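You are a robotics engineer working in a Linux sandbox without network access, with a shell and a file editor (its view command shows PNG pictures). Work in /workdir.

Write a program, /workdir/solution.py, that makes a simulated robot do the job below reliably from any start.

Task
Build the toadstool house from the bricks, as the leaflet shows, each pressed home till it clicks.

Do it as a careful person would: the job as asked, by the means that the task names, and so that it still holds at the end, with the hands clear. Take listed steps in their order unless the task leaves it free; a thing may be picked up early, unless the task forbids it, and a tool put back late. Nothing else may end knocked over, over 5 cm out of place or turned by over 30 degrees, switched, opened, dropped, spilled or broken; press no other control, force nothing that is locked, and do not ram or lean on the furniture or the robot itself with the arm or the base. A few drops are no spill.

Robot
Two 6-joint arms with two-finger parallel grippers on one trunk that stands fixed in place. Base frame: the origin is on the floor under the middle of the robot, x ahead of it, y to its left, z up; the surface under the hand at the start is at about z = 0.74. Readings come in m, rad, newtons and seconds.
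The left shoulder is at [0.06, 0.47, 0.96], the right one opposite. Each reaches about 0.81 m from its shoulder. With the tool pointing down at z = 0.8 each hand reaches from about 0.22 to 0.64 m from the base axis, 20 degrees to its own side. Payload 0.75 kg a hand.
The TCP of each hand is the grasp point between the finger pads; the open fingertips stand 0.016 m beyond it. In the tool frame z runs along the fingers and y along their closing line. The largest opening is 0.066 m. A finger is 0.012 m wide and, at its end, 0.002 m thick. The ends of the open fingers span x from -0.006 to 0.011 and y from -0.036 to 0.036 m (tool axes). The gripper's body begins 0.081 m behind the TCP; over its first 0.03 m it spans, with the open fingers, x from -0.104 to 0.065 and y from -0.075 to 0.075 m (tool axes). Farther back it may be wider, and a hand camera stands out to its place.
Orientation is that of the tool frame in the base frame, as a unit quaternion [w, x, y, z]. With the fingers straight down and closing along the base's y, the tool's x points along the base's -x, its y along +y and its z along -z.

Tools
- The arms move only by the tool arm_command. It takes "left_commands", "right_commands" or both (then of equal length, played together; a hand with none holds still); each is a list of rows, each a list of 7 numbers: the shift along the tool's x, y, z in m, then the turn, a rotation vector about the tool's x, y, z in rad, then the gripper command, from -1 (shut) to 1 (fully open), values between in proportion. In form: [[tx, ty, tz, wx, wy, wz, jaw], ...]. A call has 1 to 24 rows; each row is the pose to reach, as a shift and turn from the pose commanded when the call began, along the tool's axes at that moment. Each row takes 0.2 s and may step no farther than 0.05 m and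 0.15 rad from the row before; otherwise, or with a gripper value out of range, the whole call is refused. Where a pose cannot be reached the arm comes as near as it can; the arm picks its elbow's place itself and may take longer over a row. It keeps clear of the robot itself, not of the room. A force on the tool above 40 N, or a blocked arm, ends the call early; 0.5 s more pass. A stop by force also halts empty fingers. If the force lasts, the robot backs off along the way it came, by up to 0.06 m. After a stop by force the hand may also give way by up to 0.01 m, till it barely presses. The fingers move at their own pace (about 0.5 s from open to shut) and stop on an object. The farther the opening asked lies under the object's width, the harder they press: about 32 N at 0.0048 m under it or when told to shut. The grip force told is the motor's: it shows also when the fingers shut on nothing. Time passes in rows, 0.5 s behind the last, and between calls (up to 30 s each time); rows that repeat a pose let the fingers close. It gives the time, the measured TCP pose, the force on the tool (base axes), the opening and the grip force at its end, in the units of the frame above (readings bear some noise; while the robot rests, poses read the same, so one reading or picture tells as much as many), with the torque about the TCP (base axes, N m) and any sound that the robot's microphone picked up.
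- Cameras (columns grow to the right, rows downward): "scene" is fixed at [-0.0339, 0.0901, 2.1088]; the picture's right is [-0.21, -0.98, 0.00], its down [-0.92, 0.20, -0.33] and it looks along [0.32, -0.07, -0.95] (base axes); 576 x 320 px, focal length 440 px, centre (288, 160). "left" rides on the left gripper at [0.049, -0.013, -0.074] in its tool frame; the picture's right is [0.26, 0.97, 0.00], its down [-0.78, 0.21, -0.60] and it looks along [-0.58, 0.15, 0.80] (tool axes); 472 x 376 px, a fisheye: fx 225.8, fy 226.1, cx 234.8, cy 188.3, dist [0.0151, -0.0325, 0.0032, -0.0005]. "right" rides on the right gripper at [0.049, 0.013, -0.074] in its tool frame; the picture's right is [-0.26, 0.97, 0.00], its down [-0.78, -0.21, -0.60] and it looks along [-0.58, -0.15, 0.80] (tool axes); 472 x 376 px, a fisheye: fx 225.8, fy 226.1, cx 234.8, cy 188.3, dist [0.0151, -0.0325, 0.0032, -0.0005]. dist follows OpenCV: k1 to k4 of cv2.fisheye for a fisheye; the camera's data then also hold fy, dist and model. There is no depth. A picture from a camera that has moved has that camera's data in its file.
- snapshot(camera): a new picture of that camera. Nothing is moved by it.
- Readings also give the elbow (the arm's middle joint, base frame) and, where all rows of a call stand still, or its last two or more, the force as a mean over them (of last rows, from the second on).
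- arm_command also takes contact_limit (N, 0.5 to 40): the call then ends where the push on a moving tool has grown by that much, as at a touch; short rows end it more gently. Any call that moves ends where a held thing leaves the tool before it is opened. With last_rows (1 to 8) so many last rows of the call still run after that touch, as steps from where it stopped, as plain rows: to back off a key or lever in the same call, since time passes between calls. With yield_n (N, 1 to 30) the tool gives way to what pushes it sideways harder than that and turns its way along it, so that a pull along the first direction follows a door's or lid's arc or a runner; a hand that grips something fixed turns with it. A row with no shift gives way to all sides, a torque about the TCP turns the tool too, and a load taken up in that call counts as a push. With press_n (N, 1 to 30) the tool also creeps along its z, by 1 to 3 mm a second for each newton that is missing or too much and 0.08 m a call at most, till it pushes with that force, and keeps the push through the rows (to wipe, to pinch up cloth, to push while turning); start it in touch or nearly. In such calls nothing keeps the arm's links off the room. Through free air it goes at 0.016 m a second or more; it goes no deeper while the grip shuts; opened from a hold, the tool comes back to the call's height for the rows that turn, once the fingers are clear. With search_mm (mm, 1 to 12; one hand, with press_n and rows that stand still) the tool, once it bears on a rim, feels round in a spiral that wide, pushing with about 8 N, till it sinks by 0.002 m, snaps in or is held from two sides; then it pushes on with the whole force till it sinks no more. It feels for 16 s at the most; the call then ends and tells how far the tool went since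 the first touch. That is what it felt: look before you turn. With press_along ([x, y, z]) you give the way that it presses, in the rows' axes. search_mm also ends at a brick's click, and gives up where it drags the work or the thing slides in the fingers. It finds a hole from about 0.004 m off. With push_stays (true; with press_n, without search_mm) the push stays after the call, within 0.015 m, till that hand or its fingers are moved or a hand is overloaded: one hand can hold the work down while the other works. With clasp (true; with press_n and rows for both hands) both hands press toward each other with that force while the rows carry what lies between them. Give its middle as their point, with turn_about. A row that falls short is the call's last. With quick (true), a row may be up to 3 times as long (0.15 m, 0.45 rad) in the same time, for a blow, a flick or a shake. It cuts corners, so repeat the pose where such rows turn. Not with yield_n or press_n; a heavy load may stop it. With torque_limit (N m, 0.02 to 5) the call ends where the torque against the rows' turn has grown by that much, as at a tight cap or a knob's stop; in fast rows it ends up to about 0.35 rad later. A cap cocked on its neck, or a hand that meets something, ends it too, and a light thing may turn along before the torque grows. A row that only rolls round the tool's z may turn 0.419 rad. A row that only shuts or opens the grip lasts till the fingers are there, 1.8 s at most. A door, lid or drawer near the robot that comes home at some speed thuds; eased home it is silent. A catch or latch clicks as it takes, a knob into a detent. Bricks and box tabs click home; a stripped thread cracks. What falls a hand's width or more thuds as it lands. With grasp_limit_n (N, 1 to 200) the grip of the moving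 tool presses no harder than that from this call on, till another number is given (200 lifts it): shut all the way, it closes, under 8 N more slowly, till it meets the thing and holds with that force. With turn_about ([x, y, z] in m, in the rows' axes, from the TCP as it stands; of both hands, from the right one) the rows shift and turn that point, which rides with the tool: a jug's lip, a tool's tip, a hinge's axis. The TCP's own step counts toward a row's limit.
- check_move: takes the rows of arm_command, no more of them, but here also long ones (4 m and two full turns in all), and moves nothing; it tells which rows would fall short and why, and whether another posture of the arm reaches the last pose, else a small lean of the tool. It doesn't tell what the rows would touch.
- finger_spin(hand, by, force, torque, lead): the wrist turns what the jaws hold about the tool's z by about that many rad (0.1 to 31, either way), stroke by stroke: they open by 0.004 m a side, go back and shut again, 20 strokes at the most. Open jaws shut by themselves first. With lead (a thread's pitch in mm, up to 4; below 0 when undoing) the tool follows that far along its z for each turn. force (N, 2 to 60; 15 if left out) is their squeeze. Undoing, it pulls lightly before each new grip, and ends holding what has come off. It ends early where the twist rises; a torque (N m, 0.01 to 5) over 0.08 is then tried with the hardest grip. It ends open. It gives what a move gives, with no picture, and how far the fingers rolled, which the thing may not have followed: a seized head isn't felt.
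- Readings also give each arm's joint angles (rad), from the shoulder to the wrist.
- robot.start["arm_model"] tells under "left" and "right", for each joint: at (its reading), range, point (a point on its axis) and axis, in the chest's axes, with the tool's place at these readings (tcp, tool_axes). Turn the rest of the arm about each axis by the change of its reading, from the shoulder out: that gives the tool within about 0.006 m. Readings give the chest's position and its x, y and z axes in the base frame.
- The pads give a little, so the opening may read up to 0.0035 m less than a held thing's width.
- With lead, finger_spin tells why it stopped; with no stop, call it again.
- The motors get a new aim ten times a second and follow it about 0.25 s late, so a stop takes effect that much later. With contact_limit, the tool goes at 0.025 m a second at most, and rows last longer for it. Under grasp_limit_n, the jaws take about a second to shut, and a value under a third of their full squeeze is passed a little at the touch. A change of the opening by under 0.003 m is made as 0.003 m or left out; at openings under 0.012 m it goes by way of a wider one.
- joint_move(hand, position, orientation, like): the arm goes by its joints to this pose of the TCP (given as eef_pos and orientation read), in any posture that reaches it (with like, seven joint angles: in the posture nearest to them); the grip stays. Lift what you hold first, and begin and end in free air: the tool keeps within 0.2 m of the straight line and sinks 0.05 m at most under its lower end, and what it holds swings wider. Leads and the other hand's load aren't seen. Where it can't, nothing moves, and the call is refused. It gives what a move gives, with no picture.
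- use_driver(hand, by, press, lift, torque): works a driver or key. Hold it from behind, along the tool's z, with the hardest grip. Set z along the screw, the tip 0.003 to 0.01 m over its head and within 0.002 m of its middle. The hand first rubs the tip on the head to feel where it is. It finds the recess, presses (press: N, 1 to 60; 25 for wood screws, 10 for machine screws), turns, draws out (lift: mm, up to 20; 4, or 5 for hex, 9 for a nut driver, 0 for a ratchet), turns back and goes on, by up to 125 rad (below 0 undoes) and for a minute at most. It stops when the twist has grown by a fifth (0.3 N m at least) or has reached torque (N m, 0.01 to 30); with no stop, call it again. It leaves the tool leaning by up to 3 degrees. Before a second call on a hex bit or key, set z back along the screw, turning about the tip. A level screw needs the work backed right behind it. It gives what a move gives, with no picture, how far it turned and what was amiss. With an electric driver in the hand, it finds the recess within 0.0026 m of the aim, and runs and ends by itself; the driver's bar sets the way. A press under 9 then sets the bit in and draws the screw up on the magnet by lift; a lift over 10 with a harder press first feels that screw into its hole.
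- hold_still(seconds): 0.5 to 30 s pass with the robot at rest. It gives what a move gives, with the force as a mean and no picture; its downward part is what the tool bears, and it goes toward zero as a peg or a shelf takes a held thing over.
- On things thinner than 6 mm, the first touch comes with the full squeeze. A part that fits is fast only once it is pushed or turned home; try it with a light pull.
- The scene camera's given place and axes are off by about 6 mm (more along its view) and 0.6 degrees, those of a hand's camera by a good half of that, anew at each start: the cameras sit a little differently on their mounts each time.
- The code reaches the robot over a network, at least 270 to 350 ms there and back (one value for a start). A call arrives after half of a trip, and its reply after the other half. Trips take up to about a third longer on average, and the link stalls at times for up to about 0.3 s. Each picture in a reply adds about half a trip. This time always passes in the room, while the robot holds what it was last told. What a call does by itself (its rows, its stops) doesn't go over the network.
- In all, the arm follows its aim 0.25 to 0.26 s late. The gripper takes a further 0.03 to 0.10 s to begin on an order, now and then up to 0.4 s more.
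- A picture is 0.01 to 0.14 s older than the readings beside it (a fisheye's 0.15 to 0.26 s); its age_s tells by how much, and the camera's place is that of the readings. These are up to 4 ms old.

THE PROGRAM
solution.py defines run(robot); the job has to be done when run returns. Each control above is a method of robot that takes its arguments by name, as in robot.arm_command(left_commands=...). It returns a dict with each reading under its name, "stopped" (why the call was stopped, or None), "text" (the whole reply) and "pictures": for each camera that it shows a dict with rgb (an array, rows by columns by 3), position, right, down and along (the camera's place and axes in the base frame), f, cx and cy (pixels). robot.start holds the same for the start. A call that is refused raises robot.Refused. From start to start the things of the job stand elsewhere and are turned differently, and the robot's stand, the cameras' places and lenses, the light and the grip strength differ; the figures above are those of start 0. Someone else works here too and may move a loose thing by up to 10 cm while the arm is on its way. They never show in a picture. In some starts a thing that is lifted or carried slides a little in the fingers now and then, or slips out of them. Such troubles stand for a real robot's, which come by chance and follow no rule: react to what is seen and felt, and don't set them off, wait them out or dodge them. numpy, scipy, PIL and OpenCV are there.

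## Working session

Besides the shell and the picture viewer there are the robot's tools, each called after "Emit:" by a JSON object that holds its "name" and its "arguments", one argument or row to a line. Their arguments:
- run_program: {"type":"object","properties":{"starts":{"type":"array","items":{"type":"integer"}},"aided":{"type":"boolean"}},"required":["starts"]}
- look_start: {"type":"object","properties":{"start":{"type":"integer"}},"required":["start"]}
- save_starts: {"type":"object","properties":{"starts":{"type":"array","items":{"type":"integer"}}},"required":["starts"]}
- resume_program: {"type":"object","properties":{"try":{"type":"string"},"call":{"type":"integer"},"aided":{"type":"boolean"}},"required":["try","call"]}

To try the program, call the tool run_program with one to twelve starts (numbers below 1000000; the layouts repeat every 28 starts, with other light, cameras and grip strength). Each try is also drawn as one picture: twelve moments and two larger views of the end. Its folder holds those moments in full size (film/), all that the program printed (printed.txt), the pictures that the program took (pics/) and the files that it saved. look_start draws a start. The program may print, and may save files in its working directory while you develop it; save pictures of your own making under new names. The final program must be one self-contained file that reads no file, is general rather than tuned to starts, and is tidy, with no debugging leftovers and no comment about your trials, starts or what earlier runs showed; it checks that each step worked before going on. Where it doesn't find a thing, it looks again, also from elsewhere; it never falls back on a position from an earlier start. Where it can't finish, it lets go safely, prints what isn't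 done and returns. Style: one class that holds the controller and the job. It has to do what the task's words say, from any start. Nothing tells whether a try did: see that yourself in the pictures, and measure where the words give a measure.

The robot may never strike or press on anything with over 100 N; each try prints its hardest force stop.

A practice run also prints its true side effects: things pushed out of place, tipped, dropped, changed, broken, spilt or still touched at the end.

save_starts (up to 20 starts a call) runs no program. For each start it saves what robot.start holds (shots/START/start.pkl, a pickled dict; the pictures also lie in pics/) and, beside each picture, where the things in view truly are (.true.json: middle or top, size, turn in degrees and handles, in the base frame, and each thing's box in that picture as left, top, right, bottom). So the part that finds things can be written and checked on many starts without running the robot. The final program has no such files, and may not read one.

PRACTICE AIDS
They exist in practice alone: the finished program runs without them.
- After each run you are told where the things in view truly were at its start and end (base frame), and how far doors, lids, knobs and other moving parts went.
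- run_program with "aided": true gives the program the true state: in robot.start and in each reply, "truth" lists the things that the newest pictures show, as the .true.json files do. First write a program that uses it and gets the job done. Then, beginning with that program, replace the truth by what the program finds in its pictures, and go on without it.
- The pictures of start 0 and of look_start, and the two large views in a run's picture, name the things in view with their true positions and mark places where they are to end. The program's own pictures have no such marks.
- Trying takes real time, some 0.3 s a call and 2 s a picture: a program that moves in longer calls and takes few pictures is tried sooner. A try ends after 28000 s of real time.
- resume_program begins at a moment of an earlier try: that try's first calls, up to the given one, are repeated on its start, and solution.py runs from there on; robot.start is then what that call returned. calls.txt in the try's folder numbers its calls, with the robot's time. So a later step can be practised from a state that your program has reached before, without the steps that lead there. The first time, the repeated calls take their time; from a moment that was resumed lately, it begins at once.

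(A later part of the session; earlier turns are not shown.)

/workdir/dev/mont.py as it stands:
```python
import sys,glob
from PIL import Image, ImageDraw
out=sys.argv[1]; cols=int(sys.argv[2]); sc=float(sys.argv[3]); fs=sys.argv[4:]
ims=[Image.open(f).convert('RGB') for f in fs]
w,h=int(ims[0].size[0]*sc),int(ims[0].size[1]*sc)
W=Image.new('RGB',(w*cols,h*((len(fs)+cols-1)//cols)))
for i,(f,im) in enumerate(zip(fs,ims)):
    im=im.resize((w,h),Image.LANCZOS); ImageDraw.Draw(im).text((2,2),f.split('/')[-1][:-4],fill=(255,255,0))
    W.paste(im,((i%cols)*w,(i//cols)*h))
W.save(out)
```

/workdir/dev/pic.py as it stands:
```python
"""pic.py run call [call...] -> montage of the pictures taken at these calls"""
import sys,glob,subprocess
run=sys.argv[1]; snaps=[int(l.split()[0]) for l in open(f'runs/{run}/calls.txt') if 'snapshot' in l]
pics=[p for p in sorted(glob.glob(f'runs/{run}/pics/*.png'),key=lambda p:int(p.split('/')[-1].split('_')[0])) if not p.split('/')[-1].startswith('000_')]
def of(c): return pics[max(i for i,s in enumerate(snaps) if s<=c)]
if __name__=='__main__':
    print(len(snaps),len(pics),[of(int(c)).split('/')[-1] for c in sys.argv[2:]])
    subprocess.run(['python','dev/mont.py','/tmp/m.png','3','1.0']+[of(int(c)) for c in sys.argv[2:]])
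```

```bash
cd /workdir && export OMP_NUM_THREADS=1 OPENBLAS_NUM_THREADS=1; (python dev/p1.py $(seq 0 13) > /tmp/pa.txt 2>&1 & python dev/p1.py $(seq 14 27) > /tmp/pb.txt 2>&1; wait); cat /tmp/pa.txt /tmp/pb.txt | cut -c1-110
```

```text
0 ok right [ 440. -100.] r 0.53 relay/drag/slide [10, 0, 1] skew 0 0.11 t 5
1 ok right [ 400. -120.] r 0.49 relay/drag/slide [10, 0, 1] skew 0 0.05 t 4
2 ok left [460. 180.] r 0.49 relay/drag/slide [9, 0, 1] skew 0 0.19 t 3
3 ok left [480. 200.] r 0.50 relay/drag/slide [8, 0, 1] skew 0 0.18 t 3
4 ok left [460. 120.] r 0.53 relay/drag/slide [8, 0, 1] skew 0 0.07 t 3
5 ok left [414.  56.] r 0.54 relay/drag/slide [10, 0, 0] skew 0 0.00 t 5
6 ok right [ 420. -100.] r 0.52 relay/drag/slide [8, 0, 1] skew 0 0.16 t 6
7 ok left [460. 120.] r 0.53 relay/drag/slide [10, 0, 1] skew 1 0.05 t 3
8 ok left [400.  80.] r 0.52 relay/drag/slide [10, 0, 1] skew 1 0.12 t 6
9 ok left [420.  80.] r 0.53 relay/drag/slide [9, 0, 1] skew 0 0.04 t 4
10 ok left [397. 103.] r 0.50 relay/drag/slide [10, 0, 0] skew 0 0.00 t 5
11 ok left [420. 180.] r 0.46 relay/drag/slide [11, 0, 1] skew 0 0.18 t 4
12 ok left [440. 160.] r 0.49 relay/drag/slide [12, 0, 1] skew 0 0.16 t 4
13 ok left [520. 300.] r 0.49 relay/drag/slide [8, 0, 1] skew 0 0.24 t 3
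14 ok left [460. 120.] r 0.53 relay/drag/slide [10, 0, 1] skew 0 0.09 t 4
15 ok right [ 460. -120.] r 0.53 relay/drag/slide [9, 0, 1] skew 0 0.14 t 4
16 ok left [400.  60.] r 0.53 relay/drag/slide [8, 0, 1] skew 0 0.20 t 4
17 ok right [ 500. -200.] r 0.52 relay/drag/slide [10, 0, 1] skew 0 0.18 t 3
18 ok right [ 480. -140.] r 0.53 relay/drag/slide [17, 1, 1] skew 1 0.15 t 8
19 ok right [ 440. -120.] r 0.52 relay/drag/slide [12, 0, 1] skew 0 0.06 t 6
20 ok left [396. 280.] r 0.39 relay/drag/slide [9, 0, 0] skew 0 0.00 t 3
21 ok left [540. 240.] r 0.53 relay/drag/slide [11, 0, 1] skew 0 0.15 t 3
22 ok left [420.  80.] r 0.53 relay/drag/slide [9, 0, 1] skew 0 0.11 t 5
23 ok left [440. 180.] r 0.48 relay/drag/slide [6, 0, 1] skew 0 0.24 t 3
24 ok left [560. 280.] r 0.53 relay/drag/slide [13, 0, 1] skew 3 0.24 t 25
25 ok right [ 480. -140.] r 0.53 relay/drag/slide [9, 0, 1] skew 0 0.08 t 4
26 ok left [435.  72.] r 0.55 relay/drag/slide [10, 1, 0] skew 0 0.00 t 3
27 ok left [400.  60.] r 0.53 relay/drag/slide [8, 0, 1] skew 0 0.12 t 5
```

Emit:
{"name": "run_program", "arguments": {
  "starts": [28,30,31,34,36,39,41,45,47,48,52,54]
}}

```text
start 28: the program ran to its end; ended at 1115 s after 625 calls; force stops 0; side effects: none; picture: runs/032_start28/film.png
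truly, at the start (base frame, m): green base plate middle [0.45, 0.014, 0.745], turned -88.0 degrees; white two-by-two brick middle [0.516, -0.12, 0.752], turned 61.0 degrees; white two-by-two brick middle [0.301, -0.157, 0.752], turned 113.0 degrees; yellow two-by-two brick middle [0.295, -0.282, 0.752], turned 61.0 degrees; yellow two-by-two brick middle [0.587, 0.064, 0.752], turned -63.0 degrees; white two-by-six arch brick middle [0.407, -0.416, 0.752], turned -120.0 degrees; red two-by-four brick middle [0.335, 0.002, 0.752], turned 12.0 degrees; red two-by-four brick middle [0.52, -0.314, 0.752], turned 89.0 degrees; white two-by-two brick middle [0.532, 0.015, 0.752], turned -176.0 degrees; red two-by-two brick middle [0.475, 0.175, 0.752], turned 73.0 degrees; red two-by-two sloped brick middle [0.416, 0.422, 0.752], turned 8.0 degrees; red two-by-two sloped brick middle [0.379, -0.217, 0.752], turned 18.0 degrees; red two-by-two brick middle [0.343, 0.07, 0.752], turned -44.0 degrees; red two-by-two sloped brick middle [0.619, -0.247, 0.752], turned -17.0 degrees; white two-by-two sloped brick middle [0.579, 0.179, 0.752], turned -78.0 degrees; red two-by-four building plate middle [0.381, 0.168, 0.745], turned -147.0 degrees
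truly, at the end (base frame, m): green base plate middle [0.434, -0.095, 0.745], turned -88.0 degrees; white two-by-two brick middle [0.449, -0.063, 0.758], turned -178.0 degrees; white two-by-two brick middle [0.451, -0.127, 0.758], turned 2.0 degrees; yellow two-by-two brick middle [0.449, -0.063, 0.777], turned 92.0 degrees; yellow two-by-two brick middle [0.451, -0.127, 0.777], turned 92.0 degrees; white two-by-six arch brick middle [0.45, -0.095, 0.797], turned 92.0 degrees; red two-by-four brick middle [0.449, -0.063, 0.816], turned 92.0 degrees; red two-by-four brick middle [0.451, -0.127, 0.816], turned -88.0 degrees; white two-by-two brick middle [0.449, -0.079, 0.835], turned -178.0 degrees; red two-by-two brick middle [0.45, -0.095, 0.854], turned -88.0 degrees; red two-by-two sloped brick middle [0.449, -0.063, 0.854], turned 92.0 degrees; red two-by-two sloped brick middle [0.448, -0.047, 0.835], turned 92.0 degrees; red two-by-two brick middle [0.451, -0.111, 0.835], turned -178.0 degrees; red two-by-two sloped brick middle [0.452, -0.143, 0.835], turned -88.0 degrees; white two-by-two sloped brick middle [0.451, -0.127, 0.854], turned -88.0 degrees; red two-by-four building plate middle [0.45, -0.095, 0.867], turned -88.0 degrees
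The house is built.

start 30: the program ran to its end; ended at 1083 s after 642 calls; force stops 0; side effects: none; picture: runs/032_start30/film.png
truly, at the start (base frame, m): green base plate middle [0.427, -0.008, 0.745], turned -73.0 degrees; white two-by-two brick middle [0.599, 0.01, 0.752], turned -72.0 degrees; white two-by-two brick middle [0.431, -0.138, 0.752], turned 30.0 degrees; yellow two-by-two brick middle [0.32, 0.037, 0.752], turned 34.0 degrees; yellow two-by-two brick middle [0.665, 0.267, 0.752], turned 70.0 degrees; white two-by-six arch brick middle [0.537, -0.213, 0.752], turned -127.0 degrees; red two-by-four brick middle [0.433, 0.16, 0.752], turned 17.0 degrees; red two-by-four brick middle [0.391, -0.298, 0.752], turned 62.0 degrees; white two-by-two brick middle [0.294, -0.018, 0.752], turned 100.0 degrees; red two-by-two brick middle [0.348, 0.251, 0.752], turned 144.0 degrees; red two-by-two sloped brick middle [0.449, 0.316, 0.752], turned -8.0 degrees; red two-by-two sloped brick middle [0.333, -0.134, 0.752], turned -135.0 degrees; red two-by-two brick middle [0.349, 0.134, 0.752], turned -41.0 degrees; red two-by-two sloped brick middle [0.616, -0.323, 0.752], turned -6.0 degrees; white two-by-two sloped brick middle [0.316, 0.419, 0.752], turned -29.0 degrees; red two-by-four building plate middle [0.304, 0.347, 0.745], turned -40.0 degrees
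truly, at the end (base frame, m): green base plate middle [0.427, 0.105, 0.745], turned -98.0 degrees; white two-by-two brick middle [0.438, 0.071, 0.758], turned -98.0 degrees; white two-by-two brick middle [0.445, 0.118, 0.835], turned 172.0 degrees; yellow two-by-two brick middle [0.447, 0.134, 0.777], turned 172.0 degrees; yellow two-by-two brick middle [0.438, 0.071, 0.777], turned -8.0 degrees; white two-by-six arch brick middle [0.443, 0.103, 0.796], turned -98.0 degrees; red two-by-four brick middle [0.447, 0.134, 0.816], turned 82.0 degrees; red two-by-four brick middle [0.438, 0.071, 0.816], turned 82.0 degrees; white two-by-two brick middle [0.447, 0.134, 0.758], turned -98.0 degrees; red two-by-two brick middle [0.443, 0.103, 0.854], turned 82.0 degrees; red two-by-two sloped brick middle [0.449, 0.15, 0.835], turned 82.0 degrees; red two-by-two sloped brick middle [0.436, 0.055, 0.835], turned -98.0 degrees; red two-by-two brick middle [0.44, 0.087, 0.835], turned 82.0 degrees; red two-by-two sloped brick middle [0.447, 0.134, 0.854], turned 82.0 degrees; white two-by-two sloped brick middle [0.438, 0.071, 0.854], turned -98.0 degrees; red two-by-four building plate middle [0.443, 0.103, 0.867], turned -98.0 degrees
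The house is built.

start 31: the program ran to its end; ended at 1014 s after 588 calls; force stops 0; side effects: none; picture: runs/032_start31/film.png
truly, at the start (base frame, m): green base plate middle [0.503, 0.017, 0.745], turned -43.0 degrees; white two-by-two brick middle [0.284, 0.059, 0.752], turned -91.0 degrees; white two-by-two brick middle [0.291, -0.044, 0.752], turned -79.0 degrees; yellow two-by-two brick middle [0.505, -0.291, 0.752], turned 36.0 degrees; yellow two-by-two brick middle [0.478, 0.293, 0.752], turned 124.0 degrees; white two-by-six arch brick middle [0.412, -0.224, 0.752], turned 133.0 degrees; red two-by-four brick middle [0.356, 0.345, 0.752], turned 110.0 degrees; red two-by-four brick middle [0.519, -0.156, 0.752], turned -148.0 degrees; white two-by-two brick middle [0.425, -0.14, 0.752], turned -132.0 degrees; red two-by-two brick middle [0.466, 0.172, 0.752], turned -107.0 degrees; red two-by-two sloped brick middle [0.296, 0.171, 0.752], turned 168.0 degrees; red two-by-two sloped brick middle [0.335, -0.308, 0.752], turned 95.0 degrees; red two-by-two brick middle [0.537, 0.356, 0.752], turned 161.0 degrees; red two-by-two sloped brick middle [0.366, -0.074, 0.752], turned -107.0 degrees; white two-by-two sloped brick middle [0.455, 0.357, 0.752], turned -118.0 degrees; red two-by-four building plate middle [0.373, 0.115, 0.745], turned 155.0 degrees
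truly, at the end (base frame, m): green base plate middle [0.443, 0.188, 0.745], turned -83.0 degrees; white two-by-two brick middle [0.454, 0.222, 0.758], turned 97.0 degrees; white two-by-two brick middle [0.463, 0.159, 0.758], turned -83.0 degrees; yellow two-by-two brick middle [0.463, 0.159, 0.777], turned 7.0 degrees; yellow two-by-two brick middle [0.454, 0.222, 0.777], turned -83.0 degrees; white two-by-six arch brick middle [0.459, 0.19, 0.796], turned -82.0 degrees; red two-by-four brick middle [0.454, 0.222, 0.816], turned -83.0 degrees; red two-by-four brick middle [0.463, 0.159, 0.816], turned -82.0 degrees; white two-by-two brick middle [0.456, 0.206, 0.835], turned 7.0 degrees; red two-by-two brick middle [0.46, 0.175, 0.835], turned -172.0 degrees; red two-by-two sloped brick middle [0.452, 0.238, 0.835], turned 98.0 degrees; red two-by-two sloped brick middle [0.454, 0.222, 0.854], turned 97.0 degrees; red two-by-two brick middle [0.458, 0.19, 0.854], turned 97.0 degrees; red two-by-two sloped brick middle [0.465, 0.143, 0.835], turned -82.0 degrees; white two-by-two sloped brick middle [0.462, 0.159, 0.854], turned -82.0 degrees; red two-by-four building plate middle [0.458, 0.19, 0.867], turned 98.0 degrees
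The house is built.

start 34: the program ran to its end; ended at 1039 s after 590 calls; force stops 0; side effects: none; picture: runs/032_start34/film.png
truly, at the start (base frame, m): green base plate middle [0.534, 0.014, 0.745], turned 88.0 degrees; white two-by-two brick middle [0.49, -0.203, 0.752], turned -15.0 degrees; white two-by-two brick middle [0.303, -0.057, 0.752], turned 74.0 degrees; yellow two-by-two brick middle [0.564, -0.297, 0.752], turned 178.0 degrees; yellow two-by-two brick middle [0.344, 0.361, 0.752], turned 135.0 degrees; white two-by-six arch brick middle [0.618, -0.178, 0.752], turned 159.0 degrees; red two-by-four brick middle [0.437, 0.04, 0.752], turned -104.0 degrees; red two-by-four brick middle [0.367, -0.213, 0.752], turned -127.0 degrees; white two-by-two brick middle [0.289, -0.159, 0.752], turned 165.0 degrees; red two-by-two brick middle [0.46, 0.144, 0.752], turned -17.0 degrees; red two-by-two sloped brick middle [0.439, 0.353, 0.752], turned 81.0 degrees; red two-by-two sloped brick middle [0.324, 0.021, 0.752], turned 146.0 degrees; red two-by-two brick middle [0.585, 0.338, 0.752], turned 34.0 degrees; red two-by-two sloped brick middle [0.622, -0.346, 0.752], turned 18.0 degrees; white two-by-two sloped brick middle [0.444, 0.237, 0.752], turned 85.0 degrees; red two-by-four building plate middle [0.577, 0.181, 0.745], turned 175.0 degrees
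truly, at the end (base frame, m): green base plate middle [0.404, 0.117, 0.745], turned 60.0 degrees; white two-by-two brick middle [0.427, 0.123, 0.835], turned 60.0 degrees; white two-by-two brick middle [0.434, 0.137, 0.758], turned -120.0 degrees; yellow two-by-two brick middle [0.402, 0.081, 0.777], turned 150.0 degrees; yellow two-by-two brick middle [0.434, 0.137, 0.777], turned -120.0 degrees; white two-by-six arch brick middle [0.418, 0.109, 0.797], turned -120.0 degrees; red two-by-four brick middle [0.434, 0.137, 0.816], turned 60.0 degrees; red two-by-four brick middle [0.402, 0.081, 0.816], turned -120.0 degrees; white two-by-two brick middle [0.402, 0.081, 0.758], turned 60.0 degrees; red two-by-two brick middle [0.41, 0.095, 0.835], turned -120.0 degrees; red two-by-two sloped brick middle [0.443, 0.15, 0.835], turned 60.0 degrees; red two-by-two sloped brick middle [0.394, 0.067, 0.835], turned -120.0 degrees; red two-by-two sloped brick middle [0.435, 0.136, 0.854], turned 60.0 degrees; white two-by-two sloped brick middle [0.402, 0.081, 0.854], turned -120.0 degrees; red two-by-four building plate middle [0.419, 0.109, 0.867], turned 60.0 degrees; orange round brick middle [0.401, 0.174, 0.758], turned -30.0 degrees
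The house is built.

start 36: the program ran to its end; ended at 1268 s after 693 calls; force stops 0; side effects: none; picture: runs/032_start36/film.png
truly, at the start (base frame, m): green base plate middle [0.367, -0.037, 0.745], turned -17.0 degrees; white two-by-two brick middle [0.495, 0.067, 0.752], turned 76.0 degrees; white two-by-two brick middle [0.573, -0.222, 0.752], turned 18.0 degrees; yellow two-by-two brick middle [0.438, 0.079, 0.752], turned -107.0 degrees; yellow two-by-two brick middle [0.495, 0.361, 0.752], turned -14.0 degrees; white two-by-six arch brick middle [0.563, 0.044, 0.752], turned 75.0 degrees; red two-by-four brick middle [0.373, 0.258, 0.752], turned -28.0 degrees; red two-by-four brick middle [0.453, -0.212, 0.752], turned 168.0 degrees; white two-by-two brick middle [0.328, 0.078, 0.752], turned -109.0 degrees; red two-by-two brick middle [0.597, 0.406, 0.752], turned 68.0 degrees; red two-by-two sloped brick middle [0.491, 0.464, 0.752], turned -111.0 degrees; red two-by-two sloped brick middle [0.283, -0.168, 0.752], turned 96.0 degrees; red two-by-two brick middle [0.345, 0.151, 0.752], turned 108.0 degrees; red two-by-two sloped brick middle [0.379, -0.224, 0.752], turned 10.0 degrees; white two-by-two sloped brick middle [0.506, 0.18, 0.752], turned -134.0 degrees; red two-by-four building plate middle [0.29, 0.391, 0.745], turned 77.0 degrees
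truly, at the end (base frame, m): green base plate middle [0.401, 0.093, 0.745], turned 12.0 degrees; white two-by-two brick middle [0.435, 0.084, 0.758], turned 102.0 degrees; white two-by-two brick middle [0.42, 0.08, 0.835], turned 102.0 degrees; yellow two-by-two brick middle [0.373, 0.071, 0.777], turned 101.0 degrees; yellow two-by-two brick middle [0.435, 0.084, 0.777], turned 12.0 degrees; white two-by-six arch brick middle [0.404, 0.077, 0.797], turned 12.0 degrees; red two-by-four brick middle [0.435, 0.084, 0.816], turned 12.0 degrees; red two-by-four brick middle [0.373, 0.071, 0.816], turned -168.0 degrees; white two-by-two brick middle [0.373, 0.071, 0.758], turned 102.0 degrees; red two-by-two brick middle [0.404, 0.077, 0.854], turned -78.0 degrees; red two-by-two sloped brick middle [0.451, 0.087, 0.835], turned 12.0 degrees; red two-by-two sloped brick middle [0.357, 0.067, 0.835], turned -168.0 degrees; red two-by-two brick middle [0.388, 0.074, 0.835], turned -168.0 degrees; red two-by-two sloped brick middle [0.435, 0.083, 0.854], turned 12.0 degrees; white two-by-two sloped brick middle [0.373, 0.071, 0.854], turned -168.0 degrees; red two-by-four building plate middle [0.404, 0.077, 0.867], turned 12.0 degrees
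The house is built.

start 39: the program ran to its end; ended at 1115 s after 653 calls; force stops 1, the hardest at 40 N; side effects: none; picture: runs/032_start39/film.png
truly, at the start (base frame, m): green base plate middle [0.516, 0.03, 0.745], turned 173.0 degrees; white two-by-two brick middle [0.324, -0.066, 0.752], turned -163.0 degrees; white two-by-two brick middle [0.336, -0.3, 0.752], turned -158.0 degrees; yellow two-by-two brick middle [0.469, -0.073, 0.752], turned -80.0 degrees; yellow two-by-two brick middle [0.376, 0.016, 0.752], turned -6.0 degrees; white two-by-six arch brick middle [0.447, -0.274, 0.752], turned 21.0 degrees; red two-by-four brick middle [0.495, 0.368, 0.752], turned 119.0 degrees; red two-by-four brick middle [0.492, -0.159, 0.752], turned -133.0 degrees; white two-by-two brick middle [0.3, -0.148, 0.752], turned 56.0 degrees; red two-by-two brick middle [0.302, 0.168, 0.752], turned 75.0 degrees; red two-by-two sloped brick middle [0.41, 0.438, 0.752], turned 11.0 degrees; red two-by-two sloped brick middle [0.264, 0.048, 0.752], turned 174.0 degrees; red two-by-two brick middle [0.402, 0.129, 0.752], turned 11.0 degrees; red two-by-two sloped brick middle [0.418, -0.145, 0.752], turned -101.0 degrees; white two-by-two sloped brick middle [0.37, 0.067, 0.752], turned 169.0 degrees; red two-by-four building plate middle [0.541, 0.198, 0.745], turned 41.0 degrees
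truly, at the end (base frame, m): green base plate middle [0.43, 0.128, 0.745], turned -153.0 degrees; white two-by-two brick middle [0.466, 0.128, 0.758], turned 117.0 degrees; white two-by-two brick middle [0.452, 0.121, 0.835], turned -63.0 degrees; yellow two-by-two brick middle [0.409, 0.099, 0.777], turned -153.0 degrees; yellow two-by-two brick middle [0.466, 0.128, 0.777], turned 117.0 degrees; white two-by-six arch brick middle [0.438, 0.113, 0.796], turned 27.0 degrees; red two-by-four brick middle [0.466, 0.128, 0.816], turned -153.0 degrees; red two-by-four brick middle [0.409, 0.099, 0.816], turned -153.0 degrees; white two-by-two brick middle [0.409, 0.099, 0.758], turned -63.0 degrees; red two-by-two brick middle [0.423, 0.106, 0.835], turned -63.0 degrees; red two-by-two sloped brick middle [0.48, 0.136, 0.835], turned 27.0 degrees; red two-by-two sloped brick middle [0.395, 0.091, 0.835], turned -153.0 degrees; red two-by-two brick middle [0.438, 0.114, 0.854], turned -63.0 degrees; red two-by-two sloped brick middle [0.466, 0.128, 0.854], turned 28.0 degrees; white two-by-two sloped brick middle [0.409, 0.099, 0.854], turned -153.0 degrees; red two-by-four building plate middle [0.438, 0.113, 0.867], turned 27.0 degrees
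While pressing: the left arm was stopped: stopped in row 3 (left hand): the force on the tool passed its limit at 40 N (the readings are from after the stop); the commanded pose is now the measured one
The house is built.

start 41: the program ran to its end; ended at 1071 s after 600 calls; force stops 0; side effects: none; picture: runs/032_start41/film.png
truly, at the start (base frame, m): green base plate middle [0.56, 0.068, 0.745], turned -67.0 degrees; white two-by-two brick middle [0.343, 0.023, 0.752], turned 132.0 degrees; white two-by-two brick middle [0.519, -0.18, 0.752], turned -166.0 degrees; yellow two-by-two brick middle [0.318, -0.102, 0.752], turned -138.0 degrees; yellow two-by-two brick middle [0.273, 0.032, 0.752], turned 8.0 degrees; white two-by-six arch brick middle [0.457, -0.106, 0.752], turned 177.0 degrees; red two-by-four brick middle [0.368, 0.237, 0.752], turned 5.0 degrees; red two-by-four brick middle [0.526, -0.277, 0.752], turned 110.0 degrees; white two-by-two brick middle [0.285, 0.094, 0.752], turned 146.0 degrees; red two-by-two brick middle [0.422, 0.022, 0.752], turned -82.0 degrees; red two-by-two sloped brick middle [0.3, 0.2, 0.752], turned -170.0 degrees; red two-by-two sloped brick middle [0.345, -0.173, 0.752], turned -158.0 degrees; red two-by-two brick middle [0.436, 0.314, 0.752], turned 89.0 degrees; red two-by-two sloped brick middle [0.36, -0.317, 0.752], turned -27.0 degrees; white two-by-two sloped brick middle [0.615, 0.188, 0.752], turned -76.0 degrees; red two-by-four building plate middle [0.554, 0.431, 0.745], turned -20.0 degrees
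truly, at the end (base frame, m): green base plate middle [0.473, 0.197, 0.745], turned -104.0 degrees; white two-by-two brick middle [0.493, 0.208, 0.758], turned -104.0 degrees; white two-by-two brick middle [0.493, 0.208, 0.835], turned -14.0 degrees; yellow two-by-two brick middle [0.481, 0.162, 0.777], turned 166.0 degrees; yellow two-by-two brick middle [0.497, 0.224, 0.777], turned 166.0 degrees; white two-by-six arch brick middle [0.489, 0.193, 0.797], turned -104.0 degrees; red two-by-four brick middle [0.497, 0.224, 0.816], turned 76.0 degrees; red two-by-four brick middle [0.481, 0.162, 0.816], turned 76.0 degrees; white two-by-two brick middle [0.481, 0.162, 0.758], turned 76.0 degrees; red two-by-two brick middle [0.489, 0.193, 0.854], turned -104.0 degrees; red two-by-two sloped brick middle [0.501, 0.239, 0.835], turned 76.0 degrees; red two-by-two sloped brick middle [0.477, 0.146, 0.835], turned -104.0 degrees; red two-by-two brick middle [0.485, 0.177, 0.835], turned -14.0 degrees; red two-by-two sloped brick middle [0.497, 0.224, 0.854], turned 76.0 degrees; white two-by-two sloped brick middle [0.481, 0.162, 0.854], turned -104.0 degrees; red two-by-four building plate middle [0.489, 0.193, 0.867], turned -104.0 degrees
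The house is built.

start 45: the program ran to its end; ended at 1040 s after 603 calls; force stops 0; side effects: none; picture: runs/032_start45/film.png
truly, at the start (base frame, m): green base plate middle [0.511, -0.018, 0.745], turned 43.0 degrees; white two-by-two brick middle [0.308, -0.291, 0.752], turned 106.0 degrees; white two-by-two brick middle [0.603, -0.137, 0.752], turned -76.0 degrees; yellow two-by-two brick middle [0.377, -0.136, 0.752], turned -88.0 degrees; yellow two-by-two brick middle [0.523, 0.208, 0.752], turned 118.0 degrees; white two-by-six arch brick middle [0.507, -0.326, 0.752], turned -50.0 degrees; red two-by-four brick middle [0.324, 0.457, 0.752], turned 12.0 degrees; red two-by-four brick middle [0.409, -0.207, 0.752], turned -42.0 degrees; white two-by-two brick middle [0.372, 0.203, 0.752], turned 167.0 degrees; red two-by-two brick middle [0.373, 0.136, 0.752], turned -163.0 degrees; red two-by-two sloped brick middle [0.531, 0.429, 0.752], turned 143.0 degrees; red two-by-two sloped brick middle [0.343, -0.029, 0.752], turned -39.0 degrees; red two-by-two brick middle [0.453, 0.169, 0.752], turned 27.0 degrees; red two-by-two sloped brick middle [0.343, -0.37, 0.752], turned 165.0 degrees; white two-by-two sloped brick middle [0.379, 0.065, 0.752], turned 114.0 degrees; red two-by-four building plate middle [0.412, 0.301, 0.745], turned 127.0 degrees
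truly, at the end (base frame, m): green base plate middle [0.397, 0.072, 0.745], turned 36.0 degrees; white two-by-two brick middle [0.419, 0.069, 0.835], turned -144.0 degrees; white two-by-two brick middle [0.38, 0.04, 0.758], turned -144.0 degrees; yellow two-by-two brick middle [0.38, 0.04, 0.777], turned -144.0 degrees; yellow two-by-two brick middle [0.432, 0.078, 0.777], turned -144.0 degrees; white two-by-six arch brick middle [0.406, 0.059, 0.796], turned 36.0 degrees; red two-by-four brick middle [0.432, 0.078, 0.816], turned 36.0 degrees; red two-by-four brick middle [0.38, 0.04, 0.816], turned 36.0 degrees; white two-by-two brick middle [0.432, 0.078, 0.758], turned -144.0 degrees; red two-by-two brick middle [0.393, 0.05, 0.835], turned 126.0 degrees; red two-by-two sloped brick middle [0.367, 0.031, 0.835], turned -144.0 degrees; red two-by-two sloped brick middle [0.445, 0.088, 0.835], turned 36.0 degrees; red two-by-two brick middle [0.406, 0.059, 0.854], turned -54.0 degrees; red two-by-two sloped brick middle [0.432, 0.078, 0.854], turned 36.0 degrees; white two-by-two sloped brick middle [0.38, 0.041, 0.854], turned -144.0 degrees; red two-by-four building plate middle [0.406, 0.059, 0.867], turned 36.0 degrees
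The house is built.

start 47: the program ran to its end; ended at 1029 s after 576 calls; force stops 1, the hardest at 40 N; side effects: none; picture: runs/032_start47/film.png
truly, at the start (base frame, m): green base plate middle [0.437, -0.057, 0.745], turned -164.0 degrees; white two-by-two brick middle [0.394, -0.275, 0.752], turned -91.0 degrees; white two-by-two brick middle [0.553, 0.034, 0.752], turned -5.0 degrees; yellow two-by-two brick middle [0.428, -0.162, 0.752], turned -6.0 degrees; yellow two-by-two brick middle [0.324, -0.002, 0.752], turned 48.0 degrees; white two-by-six arch brick middle [0.48, -0.378, 0.752], turned 54.0 degrees; red two-by-four brick middle [0.429, 0.235, 0.752], turned -32.0 degrees; red two-by-four brick middle [0.534, -0.163, 0.752], turned 21.0 degrees; white two-by-two brick middle [0.521, 0.136, 0.752], turned -147.0 degrees; red two-by-two brick middle [0.519, 0.363, 0.752], turned -140.0 degrees; red two-by-two sloped brick middle [0.403, 0.046, 0.752], turned 174.0 degrees; red two-by-two sloped brick middle [0.487, -0.28, 0.752], turned 102.0 degrees; red two-by-two brick middle [0.434, 0.109, 0.752], turned -147.0 degrees; red two-by-two sloped brick middle [0.608, -0.196, 0.752], turned -102.0 degrees; white two-by-two sloped brick middle [0.456, 0.307, 0.752], turned -137.0 degrees; red two-by-four building plate middle [0.629, 0.214, 0.745], turned 109.0 degrees
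truly, at the end (base frame, m): green base plate middle [0.423, 0.104, 0.745], turned -142.0 degrees; white two-by-two brick middle [0.446, 0.101, 0.835], turned 38.0 degrees; white two-by-two brick middle [0.408, 0.072, 0.758], turned -142.0 degrees; yellow two-by-two brick middle [0.408, 0.072, 0.777], turned -142.0 degrees; yellow two-by-two brick middle [0.458, 0.111, 0.777], turned 128.0 degrees; white two-by-six arch brick middle [0.433, 0.092, 0.796], turned 38.0 degrees; red two-by-four brick middle [0.458, 0.111, 0.816], turned 38.0 degrees; red two-by-four brick middle [0.408, 0.072, 0.816], turned 38.0 degrees; white two-by-two brick middle [0.458, 0.111, 0.758], turned -142.0 degrees; red two-by-two brick middle [0.433, 0.092, 0.854], turned 128.0 degrees; red two-by-two sloped brick middle [0.471, 0.121, 0.835], turned 38.0 degrees; red two-by-two sloped brick middle [0.458, 0.111, 0.854], turned 38.0 degrees; red two-by-two brick middle [0.42, 0.082, 0.835], turned 38.0 degrees; red two-by-two sloped brick middle [0.395, 0.062, 0.835], turned -142.0 degrees; white two-by-two sloped brick middle [0.408, 0.072, 0.854], turned -142.0 degrees; red two-by-four building plate middle [0.433, 0.092, 0.867], turned 38.0 degrees
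While pressing: the left arm was stopped: stopped in row 3 (left hand): the force on the tool passed its limit at 40 N (the readings are from after the stop); the commanded pose is now the measured one
The house is built.

start 48: the program ran to its end; ended at 1569 s after 967 calls; force stops 0; side effects: none; picture: runs/032_start48/film.png
truly, at the start (base frame, m): green base plate middle [0.396, 0.281, 0.745], turned -108.0 degrees; white two-by-two brick middle [0.465, 0.029, 0.752], turned -79.0 degrees; white two-by-two brick middle [0.383, -0.072, 0.752], turned -105.0 degrees; yellow two-by-two brick middle [0.477, -0.187, 0.752], turned 145.0 degrees; yellow two-by-two brick middle [0.345, 0.122, 0.752], turned -60.0 degrees; white two-by-six arch brick middle [0.59, -0.211, 0.752], turned -113.0 degrees; red two-by-four brick middle [0.558, 0.07, 0.752], turned -170.0 degrees; red two-by-four brick middle [0.64, -0.315, 0.752], turned 120.0 degrees; white two-by-two brick middle [0.43, -0.321, 0.752], turned 87.0 degrees; red two-by-two brick middle [0.539, 0.325, 0.752], turned 63.0 degrees; red two-by-two sloped brick middle [0.378, -0.003, 0.752], turned 10.0 degrees; red two-by-two sloped brick middle [0.345, -0.286, 0.752], turned 103.0 degrees; red two-by-two brick middle [0.364, 0.447, 0.752], turned 10.0 degrees; red two-by-two sloped brick middle [0.532, -0.112, 0.752], turned -82.0 degrees; white two-by-two sloped brick middle [0.271, 0.418, 0.752], turned 111.0 degrees; red two-by-four building plate middle [0.448, 0.429, 0.745], turned -23.0 degrees
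truly, at the end (base frame, m): green base plate middle [0.394, 0.288, 0.745], turned -109.0 degrees; red two-by-two brick middle [0.404, 0.268, 0.835], turned -109.0 degrees; red two-by-two sloped brick middle [0.426, 0.328, 0.835], turned 71.0 degrees; red two-by-two sloped brick middle [0.421, 0.313, 0.854], turned 71.0 degrees; red two-by-two brick middle [0.41, 0.283, 0.854], turned -110.0 degrees; red two-by-two sloped brick middle [0.394, 0.238, 0.835], turned -109.0 degrees; white two-by-two sloped brick middle [0.271, 0.418, 0.752], turned 111.0 degrees; red two-by-four building plate middle [0.448, 0.429, 0.745], turned -23.0 degrees; orange round brick middle [0.508, 0.163, 0.752], turned -21.0 degrees; blue round brick middle [0.284, 0.133, 0.752], turned 92.0 degrees
With 13 of 17 bricks built in: the white slope isn't found
With 13 of 17 bricks built in: the white slope isn't found
With 13 of 17 bricks built in: the white slope isn't found
With 13 of 17 bricks built in: the white slope isn't found
With 13 of 17 bricks built in: the white slope isn't found
With 13 of 17 bricks built in: the white slope isn't found
Not built in: white slope, red flat, orange round, blue round

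start 52: the program ran to its end; ended at 1170 s after 661 calls; force stops 0; side effects: none; picture: runs/032_start52/film.png
truly, at the start (base frame, m): green base plate middle [0.561, 0.038, 0.745], turned -90.0 degrees; white two-by-two brick middle [0.4, -0.076, 0.752], turned -12.0 degrees; white two-by-two brick middle [0.618, -0.068, 0.752], turned 169.0 degrees; yellow two-by-two brick middle [0.468, -0.059, 0.752], turned 86.0 degrees; yellow two-by-two brick middle [0.672, 0.158, 0.752], turned 94.0 degrees; white two-by-six arch brick middle [0.564, -0.187, 0.752], turned 169.0 degrees; red two-by-four brick middle [0.409, 0.222, 0.752], turned -138.0 degrees; red two-by-four brick middle [0.509, -0.281, 0.752], turned 112.0 degrees; white two-by-two brick middle [0.586, -0.306, 0.752], turned -69.0 degrees; red two-by-two brick middle [0.577, 0.392, 0.752], turned -92.0 degrees; red two-by-two sloped brick middle [0.481, 0.198, 0.752], turned 117.0 degrees; red two-by-two sloped brick middle [0.452, 0.02, 0.752], turned -151.0 degrees; red two-by-two brick middle [0.736, 0.328, 0.752], turned 103.0 degrees; red two-by-two sloped brick middle [0.711, -0.135, 0.752], turned -35.0 degrees; white two-by-two sloped brick middle [0.416, 0.093, 0.752], turned -174.0 degrees; red two-by-four building plate middle [0.377, 0.003, 0.745], turned -160.0 degrees
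truly, at the end (base frame, m): green base plate middle [0.492, 0.193, 0.745], turned -120.0 degrees; white two-by-two brick middle [0.514, 0.199, 0.758], turned 150.0 degrees; white two-by-two brick middle [0.49, 0.157, 0.758], turned 150.0 degrees; yellow two-by-two brick middle [0.49, 0.157, 0.777], turned -30.0 degrees; yellow two-by-two brick middle [0.522, 0.213, 0.777], turned 150.0 degrees; white two-by-six arch brick middle [0.506, 0.185, 0.796], turned 60.0 degrees; red two-by-four brick middle [0.522, 0.213, 0.816], turned -120.0 degrees; red two-by-four brick middle [0.49, 0.157, 0.816], turned -120.0 degrees; red two-by-two brick middle [0.498, 0.171, 0.835], turned 150.0 degrees; red two-by-two sloped brick middle [0.482, 0.143, 0.835], turned -120.0 degrees; red two-by-two brick middle [0.506, 0.185, 0.854], turned -30.0 degrees; white two-by-two sloped brick middle [0.49, 0.157, 0.854], turned -120.0 degrees; red two-by-four building plate middle [0.506, 0.185, 0.867], turned 60.0 degrees; orange round brick middle [0.488, 0.251, 0.758], turned -120.0 degrees; blue round brick middle [0.44, 0.168, 0.758], turned -30.0 degrees
The house is built.

start 54: the program ran to its end; ended at 1113 s after 638 calls; force stops 0; side effects: none; picture: runs/032_start54/film.png
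truly, at the start (base frame, m): green base plate middle [0.435, 0.072, 0.745], turned -151.0 degrees; white two-by-two brick middle [0.349, -0.232, 0.752], turned 29.0 degrees; white two-by-two brick middle [0.575, -0.023, 0.752], turned 145.0 degrees; yellow two-by-two brick middle [0.566, -0.265, 0.752], turned -50.0 degrees; yellow two-by-two brick middle [0.355, 0.202, 0.752], turned -69.0 degrees; white two-by-six arch brick middle [0.334, -0.094, 0.752], turned -111.0 degrees; red two-by-four brick middle [0.296, 0.009, 0.752], turned 24.0 degrees; red two-by-four brick middle [0.342, -0.388, 0.752], turned 142.0 degrees; white two-by-two brick middle [0.534, -0.346, 0.752], turned -15.0 degrees; red two-by-two brick middle [0.38, 0.431, 0.752], turned -38.0 degrees; red two-by-two sloped brick middle [0.579, 0.303, 0.752], turned 122.0 degrees; red two-by-two sloped brick middle [0.489, -0.271, 0.752], turned 143.0 degrees; red two-by-two brick middle [0.512, 0.222, 0.752], turned 91.0 degrees; red two-by-two sloped brick middle [0.55, -0.112, 0.752], turned -177.0 degrees; white two-by-two sloped brick middle [0.401, 0.347, 0.752], turned -63.0 degrees; red two-by-four building plate middle [0.694, 0.277, 0.745], turned 74.0 degrees
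truly, at the end (base frame, m): green base plate middle [0.43, 0.086, 0.745], turned -143.0 degrees; white two-by-two brick middle [0.414, 0.054, 0.758], turned -53.0 degrees; white two-by-two brick middle [0.465, 0.092, 0.758], turned 37.0 degrees; yellow two-by-two brick middle [0.414, 0.054, 0.777], turned -143.0 degrees; yellow two-by-two brick middle [0.465, 0.092, 0.777], turned 37.0 degrees; white two-by-six arch brick middle [0.439, 0.073, 0.796], turned -143.0 degrees; red two-by-four brick middle [0.465, 0.092, 0.816], turned 37.0 degrees; red two-by-four brick middle [0.414, 0.054, 0.816], turned -143.0 degrees; white two-by-two brick middle [0.452, 0.082, 0.835], turned 127.0 degrees; red two-by-two brick middle [0.439, 0.073, 0.854], turned -143.0 degrees; red two-by-two sloped brick middle [0.478, 0.101, 0.835], turned 37.0 degrees; red two-by-two sloped brick middle [0.465, 0.092, 0.854], turned 37.0 degrees; red two-by-two brick middle [0.426, 0.063, 0.835], turned -53.0 degrees; red two-by-two sloped brick middle [0.401, 0.044, 0.835], turned -143.0 degrees; white two-by-two sloped brick middle [0.414, 0.054, 0.854], turned -143.0 degrees; red two-by-four building plate middle [0.439, 0.073, 0.867], turned 37.0 degrees
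The house is built.
```

```bash
cd /workdir && export OMP_NUM_THREADS=1; cp -r src bak/src_032; grep -n "STEP [1-4] " runs/032_start41/trace.txt runs/032_start52/trace.txt; grep -v "settle\|examine" runs/032_start41/trace.txt | sed 's/  */ /g' | awk -F'|' '$1>=38 && $1<=175' | grep -v "fuse \(red\|yellow\|blue\|orange\|white\)" | cut -c1-130
```

```text
runs/032_start41/trace.txt:3:10| STEP 1 white 2x2 11.7 clicks 0 
runs/032_start41/trace.txt:118:103| STEP 2 white 2x2 183.3 clicks 1 
runs/032_start41/trace.txt:139:123| STEP 3 yellow 2x2 218.5 clicks 2 
runs/032_start41/trace.txt:158:142| STEP 4 yellow 2x2 251.1 clicks 3 
runs/032_start52/trace.txt:3:10| STEP 1 white 2x2 10.8 clicks 0 
runs/032_start52/trace.txt:167:144| STEP 2 white 2x2 256.4 clicks 1 
runs/032_start52/trace.txt:201:186| STEP 3 yellow 2x2 327.4 clicks 2 
runs/032_start52/trace.txt:220:206| STEP 4 yellow 2x2 359.5 clicks 3 
39| fuse green base [-1.3 -0.3 0.9 -0.3 0.4 -0.1] chi 2.3 match 0.81 col 1.00 n 1143
41| touch 0.05518882040742383 [-0.7 -0.3 2. -0.1 0.1 0. ] [-10.9, 8.7, 9.9]
42| slid [ 0.8 -2.8 2.5 -0.1 -0.4 0.3] [10.1, -8.3, 1.0]
45| fuse green base [-0. -1.6 0.4 -0.1 0.4 3.1] chi 0.7 match 0.85 col 1.00 n 1192
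45| after [ 0.4 -4.1 0. 0. 0. 3.5]
45| BRING white slope [611.6 194.9] left 0.2 0.0 [552. 328.] 0.19
49| pick [ 0.6 0.1 -0.1 0.2 -0.3 -0. ] [np.float64(0.0), np.float64(0.0021)]
50| gripped 30.4
53| put [-0.9 0.7 -0.7 0.1 0.3 0.4]
60| pick [ 0. 1. -2.2 0.3 0.1 -0.1] [np.float64(0.0), np.float64(0.0019)]
61| gripped 30.700000000000003
65| held [-0.4 0.1 -0.7 0. 0. -0. ] match 0.84 0.85 0.85 tilted by [ 0.1 -0.1 0. -0.1 -0.2 -0.1]
65| fuse green base [ 0.2 0.6 0.5 -0.5 -0.3 -0. ] chi 1.0 match 0.88 col 0.97 n 702
67| held [ 0. -0. 0. 0. -0. 0.] match 0.87 0.87 0.88 tilted by [ 0.1 -0. -0.1 -0.1 -0.2 -0.1]
67| fuse green base [ 0.4 -0.1 0.1 -0.3 -0.1 0.1] chi 0.5 match 0.88 col 1.00 n 595
69| TRY 7 [-1.2 -7.5 40.1 -5.8 -0.7 -1.7] [-0.2, 0.8, 10.4]
70| press 13 [-1.9 -9.9 36.6 -6.2 0.1 -1.1] [7.0, -5.2, 18.4]
71| press 19 [ -2.4 -10.3 34.5 -6.9 0.4 0.1] [1.5, -1.1, 19.8]
74| held [-0. -0. -0. -0. 0. 0.] match 0.83 0.84 0.85 tilted by [ 0. 0. 0.1 -0. 0.2 -0. ]
74| fuse green base [ -3.7 -15.8 0.1 -0. -0.1 -0.1] chi 26.4 match 0.87 col 1.00 n 599
74| raised 8.645823633412487
77| held [-0. -0. -0. -0. 0. 0.] match 0.84 0.87 0.86 tilted by [ 0. -0. 0.1 -0. 0.2 -0. ]
77| fuse green base [ 0.2 0.7 -0.6 -0.2 -0.3 0. ] chi 2.5 match 0.81 col 0.91 n 687
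79| held [-0. -0. -0. -0. 0. 0.] match 0.84 0.87 0.86 tilted by [ 0. 0. 0.1 0.1 0.1 -0.1]
79| fuse green base [-0.4 -0.9 0.6 -0.1 0.1 -0. ] chi 2.4 match 0.81 col 0.93 n 595
81| TRY 7 [ 0.9 -0.8 24.5 -1.8 -1.1 -2.4] [-4.6, 2.2, 9.0]
82| ** arm_command None click
82| press 13 [ 4.9 5. -5.4 -0.7 -2.3 -2. ] [3.2, -1.1, 13.5]
87| fuse green base [ 3.3 16. 0.6 -0.1 -0. -0.2] chi 15.9 match 0.75 col 0.84 n 1006
87| seat [ 0. -0. 0.6 0. 0. 0. ] match 0.34 col 0.55 n 157
89| fuse green base [-0. -0.1 -0.3 -0.1 0. -0. ] chi 0.4 match 0.77 col 0.82 n 1255
93| THUMB white 2x2 [ 2.1 2.1 23.4] 0.79 0.0201
94| TRY 7 [-1.3 2.9 -4.9 1.2 0.8 0.1] [-4.2, 1.2, 4.6]
95| press 13 [ 0.2 3.6 -8.2 1.3 -0.2 0.3] [4.2, -1.7, 16.2]
96| press 19 [-0.2 2.6 -9.7 0.8 -0.1 0.3] [3.3, -1.2, 22.4]
97| press 25 [ 0. 3.5 -14.6 1.1 -0.1 0.3] [1.9, -1.6, 24.8]
98| press 31 [ -1.3 3. -16.6 1.3 0.8 1.2] [0.2, -0.6, 29.4]
99| press 34 [ -0.8 3. -17.5 1.4 0.6 -0.1] [4.5, -2.2, 33.8]
100| thumbed True -0.67827732343817
103| fuse green base [-0.2 0.3 -0.1 -0.1 0. 0. ] chi 0.1 match 0.77 col 0.83 n 1251
103| seat [-0. 0. -0.1 -0. 0. -0. ] match 0.44 col 0.57 n 173
103| STEP 2 white 2x2 183.3 clicks 1 
108| pick [ 0.5 0.2 -0.2 -0.1 -0. -0.3] [np.float64(0.0), np.float64(0.0006)]
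109| gripped 30.4
112| held [ 0. 0.1 0.2 0. -0. -0.1] match 0.78 0.78 0.79 tilted by [-0. -0. -0. 0.1 0. -0. ]
112| fuse green base [-0.7 -0.6 0.1 -0.1 0.2 -0. ] chi 0.5 match 0.78 col 0.86 n 664
114| held [ 0. 0. 0. 0. -0. 0.] match 0.86 0.85 0.85 tilted by [-0. -0. 0. -0.3 0.2 -0. ]
114| fuse green base [ 0.4 -0.1 0. -0.1 0.1 0. ] chi 0.3 match 0.76 col 0.87 n 570
117| TRY 7 [ 0.7 -1.1 25.2 5.7 -1.4 1.6] [-2.3, 0.9, 7.8]
118| ** arm_command None click
118| press 13 [-5.1 -9.9 -6.8 3.6 0.7 0.5] [0.5, -1.1, 11.1]
123| fuse green base [-0.9 1.3 0.1 0.1 0. -0. ] chi 0.2 match 0.79 col 0.89 n 925
123| seat [-0. -0. 0.1 0. -0. 0. ] match 0.90 col 1.00 n 157
123| STEP 3 yellow 2x2 218.5 clicks 2 
127| pick [ 0.3 -0.4 -0.7 0. -0.1 0.1] [np.float64(-0.0), np.float64(0.0006)]
128| gripped 30.4
132| held [ 0.7 0.1 0.1 0. 0. -0.2] match 0.83 0.82 0.84 tilted by [ 0. -0.1 -0.1 -0.5 -0.1 -0.1]
132| fuse green base [ 0.3 -0.1 0.1 -0.3 -0.2 0.1] chi 0.7 match 0.80 col 0.86 n 831
134| held [ 0. -0. -0. 0. 0. -0.] match 0.84 0.83 0.83 tilted by [ 0. -0.1 -0.1 -0.4 0. -0. ]
134| fuse green base [-0. -0.1 0.1 -0.1 -0.1 -0. ] chi 0.2 match 0.80 col 0.85 n 731
136| TRY 7 [ 2.7 -2. 20.8 0. 0.3 1. ] [-2.6, 1.4, 8.9]
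137| ** arm_command None click
137| press 13 [ 2.8 6.7 -7.1 2.7 -0.4 1.6] [-5.6, 2.6, 11.2]
142| fuse green base [-0.1 -0.1 0.4 -0.3 -0.1 0. ] chi 1.1 match 0.84 col 0.90 n 1028
142| seat [ 0. 0. 0.3 -0. 0. -0. ] match 0.88 col 0.92 n 156
142| STEP 4 yellow 2x2 251.1 clicks 3 
142| BRING yellow 2x2 [317.8 -99.9] right 0.0 0.0 [300. -8.] 0.15
147| pick [ 0. -0.7 -0.3 0. -0. 0. ] [np.float64(0.0001), np.float64(0.0001)]
148| gripped 30.4
151| put [ 0.1 -0.5 -0. -0.1 0.1 -0.1]
159| pick [-0.3 0.2 -0.6 -0.1 -0.1 0.1] [np.float64(-0.0008), np.float64(0.001)]
160| gripped 30.700000000000003
163| held [-1.8 0.1 -2.5 0. -0. -0.1] match 0.27 0.78 0.80 tilted by [-0.1 0. 0. 0.1 0.3 0. ]
163| fuse green base [-1. -0.5 0.1 -0.3 0.2 -0. ] chi 1.2 match 0.84 col 0.91 n 794
165| held [-0. 0. -0. 0. 0. -0.] match 0.76 0.76 0.79 tilted by [-0.1 -0. 0.1 -0.4 0.4 -0.1]
165| fuse green base [ 0.3 -0.3 0.1 -0.3 0.2 -0.1] chi 1.6 match 0.84 col 0.91 n 576
170| TRY 7 [-3.5 0.8 24.8 1.8 4.5 -1.7] [-0.4, 0.6, 8.5]
171| ** arm_command None click
171| press 13 [ -6.6 -11.7 -9.2 -1.5 6.5 -1.4] [2.4, -1.5, 12.9]
```

```bash
cd /workdir && export OMP_NUM_THREADS=1; python dev/pic.py 032_start41 65 67 74 87 112 114; grep -v "settle\|examine" runs/032_start52/trace.txt | sed 's/  */ /g' | awk -F'|' '$1>=95 && $1<=145' | grep -v "fuse \(red\|yellow\|blue\|orange\|white\)\|press\|held" | cut -c1-130; echo; grep -h "fuse green" runs/03[12]_*/trace.txt | sed 's/\[ */[/; s/  */ /g; s/\[//; s/\]//' | awk '{d=sqrt($5*$5+$6*$6); if (d>7) print}' | cut -c1-100 | head -30
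```

```text
105 105 ['082_left.png', '085_left.png', '093_left.png', '108_left.png', '137_left.png', '139_left.png']
98| fuse green base [-0.2 0.5 0.5 -0.6 0.2 0.1] chi 1.1 match 0.76 col 1.00 n 669
100| fuse green base [ 0.1 -0.4 0.1 -0.1 0.1 0. ] chi 0.3 match 0.79 col 1.00 n 542
109| TRY 7 [ 0.3 -4.2 39.3 -6.5 6.5 0.8] [-8.5, 4.3, 11.9]
114| fuse green base [ -6.5 -15. 0. -0. 0. -0.1] chi 26.7 match 0.77 col 1.00 n 553
114| raised 6.827062717952748
117| fuse green base [ 0.2 -0. 0.2 -0.3 -0. 0.1] chi 0.4 match 0.70 col 0.95 n 664
119| fuse green base [ 0.1 -0.5 -0.1 -0.1 0.1 -0.1] chi 0.3 match 0.73 col 0.81 n 580
121| TRY 7 [ 3.2 4.5 27. 1.3 -2.7 0.8] [-8.8, 4.9, 8.8]
122| ** arm_command None click
127| fuse green base [ 6.8 15.3 -0.1 -0.2 0.2 0.1] chi 16.0 match 0.62 col 0.84 n 1003
127| seat [ 0. -0. 1. 0. 0. 0.] match 0.32 col 0.49 n 157
129| fuse green base [-0. -0.4 -0. -0.2 0.3 -0. ] chi 0.8 match 0.64 col 0.80 n 978
134| THUMB white 2x2 [ 2.1 -2.1 23.4] -0.79 0.0201
135| TRY 7 [ 2.7 7.8 -2.6 3.7 1.6 -0.9] [-0.2, 0.7, 6.9]
141| thumbed True -0.13211992256967342
144| fuse green base [-0.4 0.3 -0.4 -0.1 0.2 0.1] chi 1.4 match 0.65 col 0.80 n 978
144| seat [-0. 0. 0.1 -0. 0. -0. ] match 0.36 col 0.59 n 173
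144| STEP 2 white 2x2 256.4 clicks 1 
144| BRING white 2x2 [620.2 -62.7] right 0.68 0.9 [372. 64.] 2.0

58| fuse green base 15.5 -3.7 0. 0.3 0.4 0.4 chi 26.0 match 0.91 col 0.99 n 538
66| fuse green base -16.4 2.2 0.4 -0.3 0.3 0.8 chi 16.1 match 0.84 col 0.98 n 934
28| fuse green base 9.6 6.2 0.4 -0.7 1.8 -2.9 chi 6.2 match 0.55 col 1.00 n 1201
140| fuse green base -4.9 -10.3 -0.8 -0.3 0.1 1.7 chi 1.9 match 0.68 col 1.00 n 1174
59| fuse green base 2.8 -11.2 -0.2 -0.6 0.7 5.4 chi 2.5 match 0.61 col 1.00 n 1142
70| fuse green base 4.4 -6.8 0.2 -0.1 0. 1.8 chi 0.6 match 0.78 col 1.00 n 1177
74| fuse green base -3.7 -15.8 0.1 -0. -0.1 -0.1 chi 26.4 match 0.87 col 1.00 n 599
87| fuse green base 3.3 16. 0.6 -0.1 -0. -0.2 chi 15.9 match 0.75 col 0.84 n 1006
68| fuse green base 14.1 -21.7 0.5 -0.5 0.5 -4.7 chi 5.9 match 0.78 col 1.00 n 1135
64| fuse green base -0.7 -9.7 -0.1 -0.2 0.7 2.7 chi 1.7 match 0.58 col 1.00 n 1144
114| fuse green base -6.5 -15. 0. -0. 0. -0.1 chi 26.7 match 0.77 col 1.00 n 553
127| fuse green base 6.8 15.3 -0.1 -0.2 0.2 0.1 chi 16.0 match 0.62 col 0.84 n 1003
```

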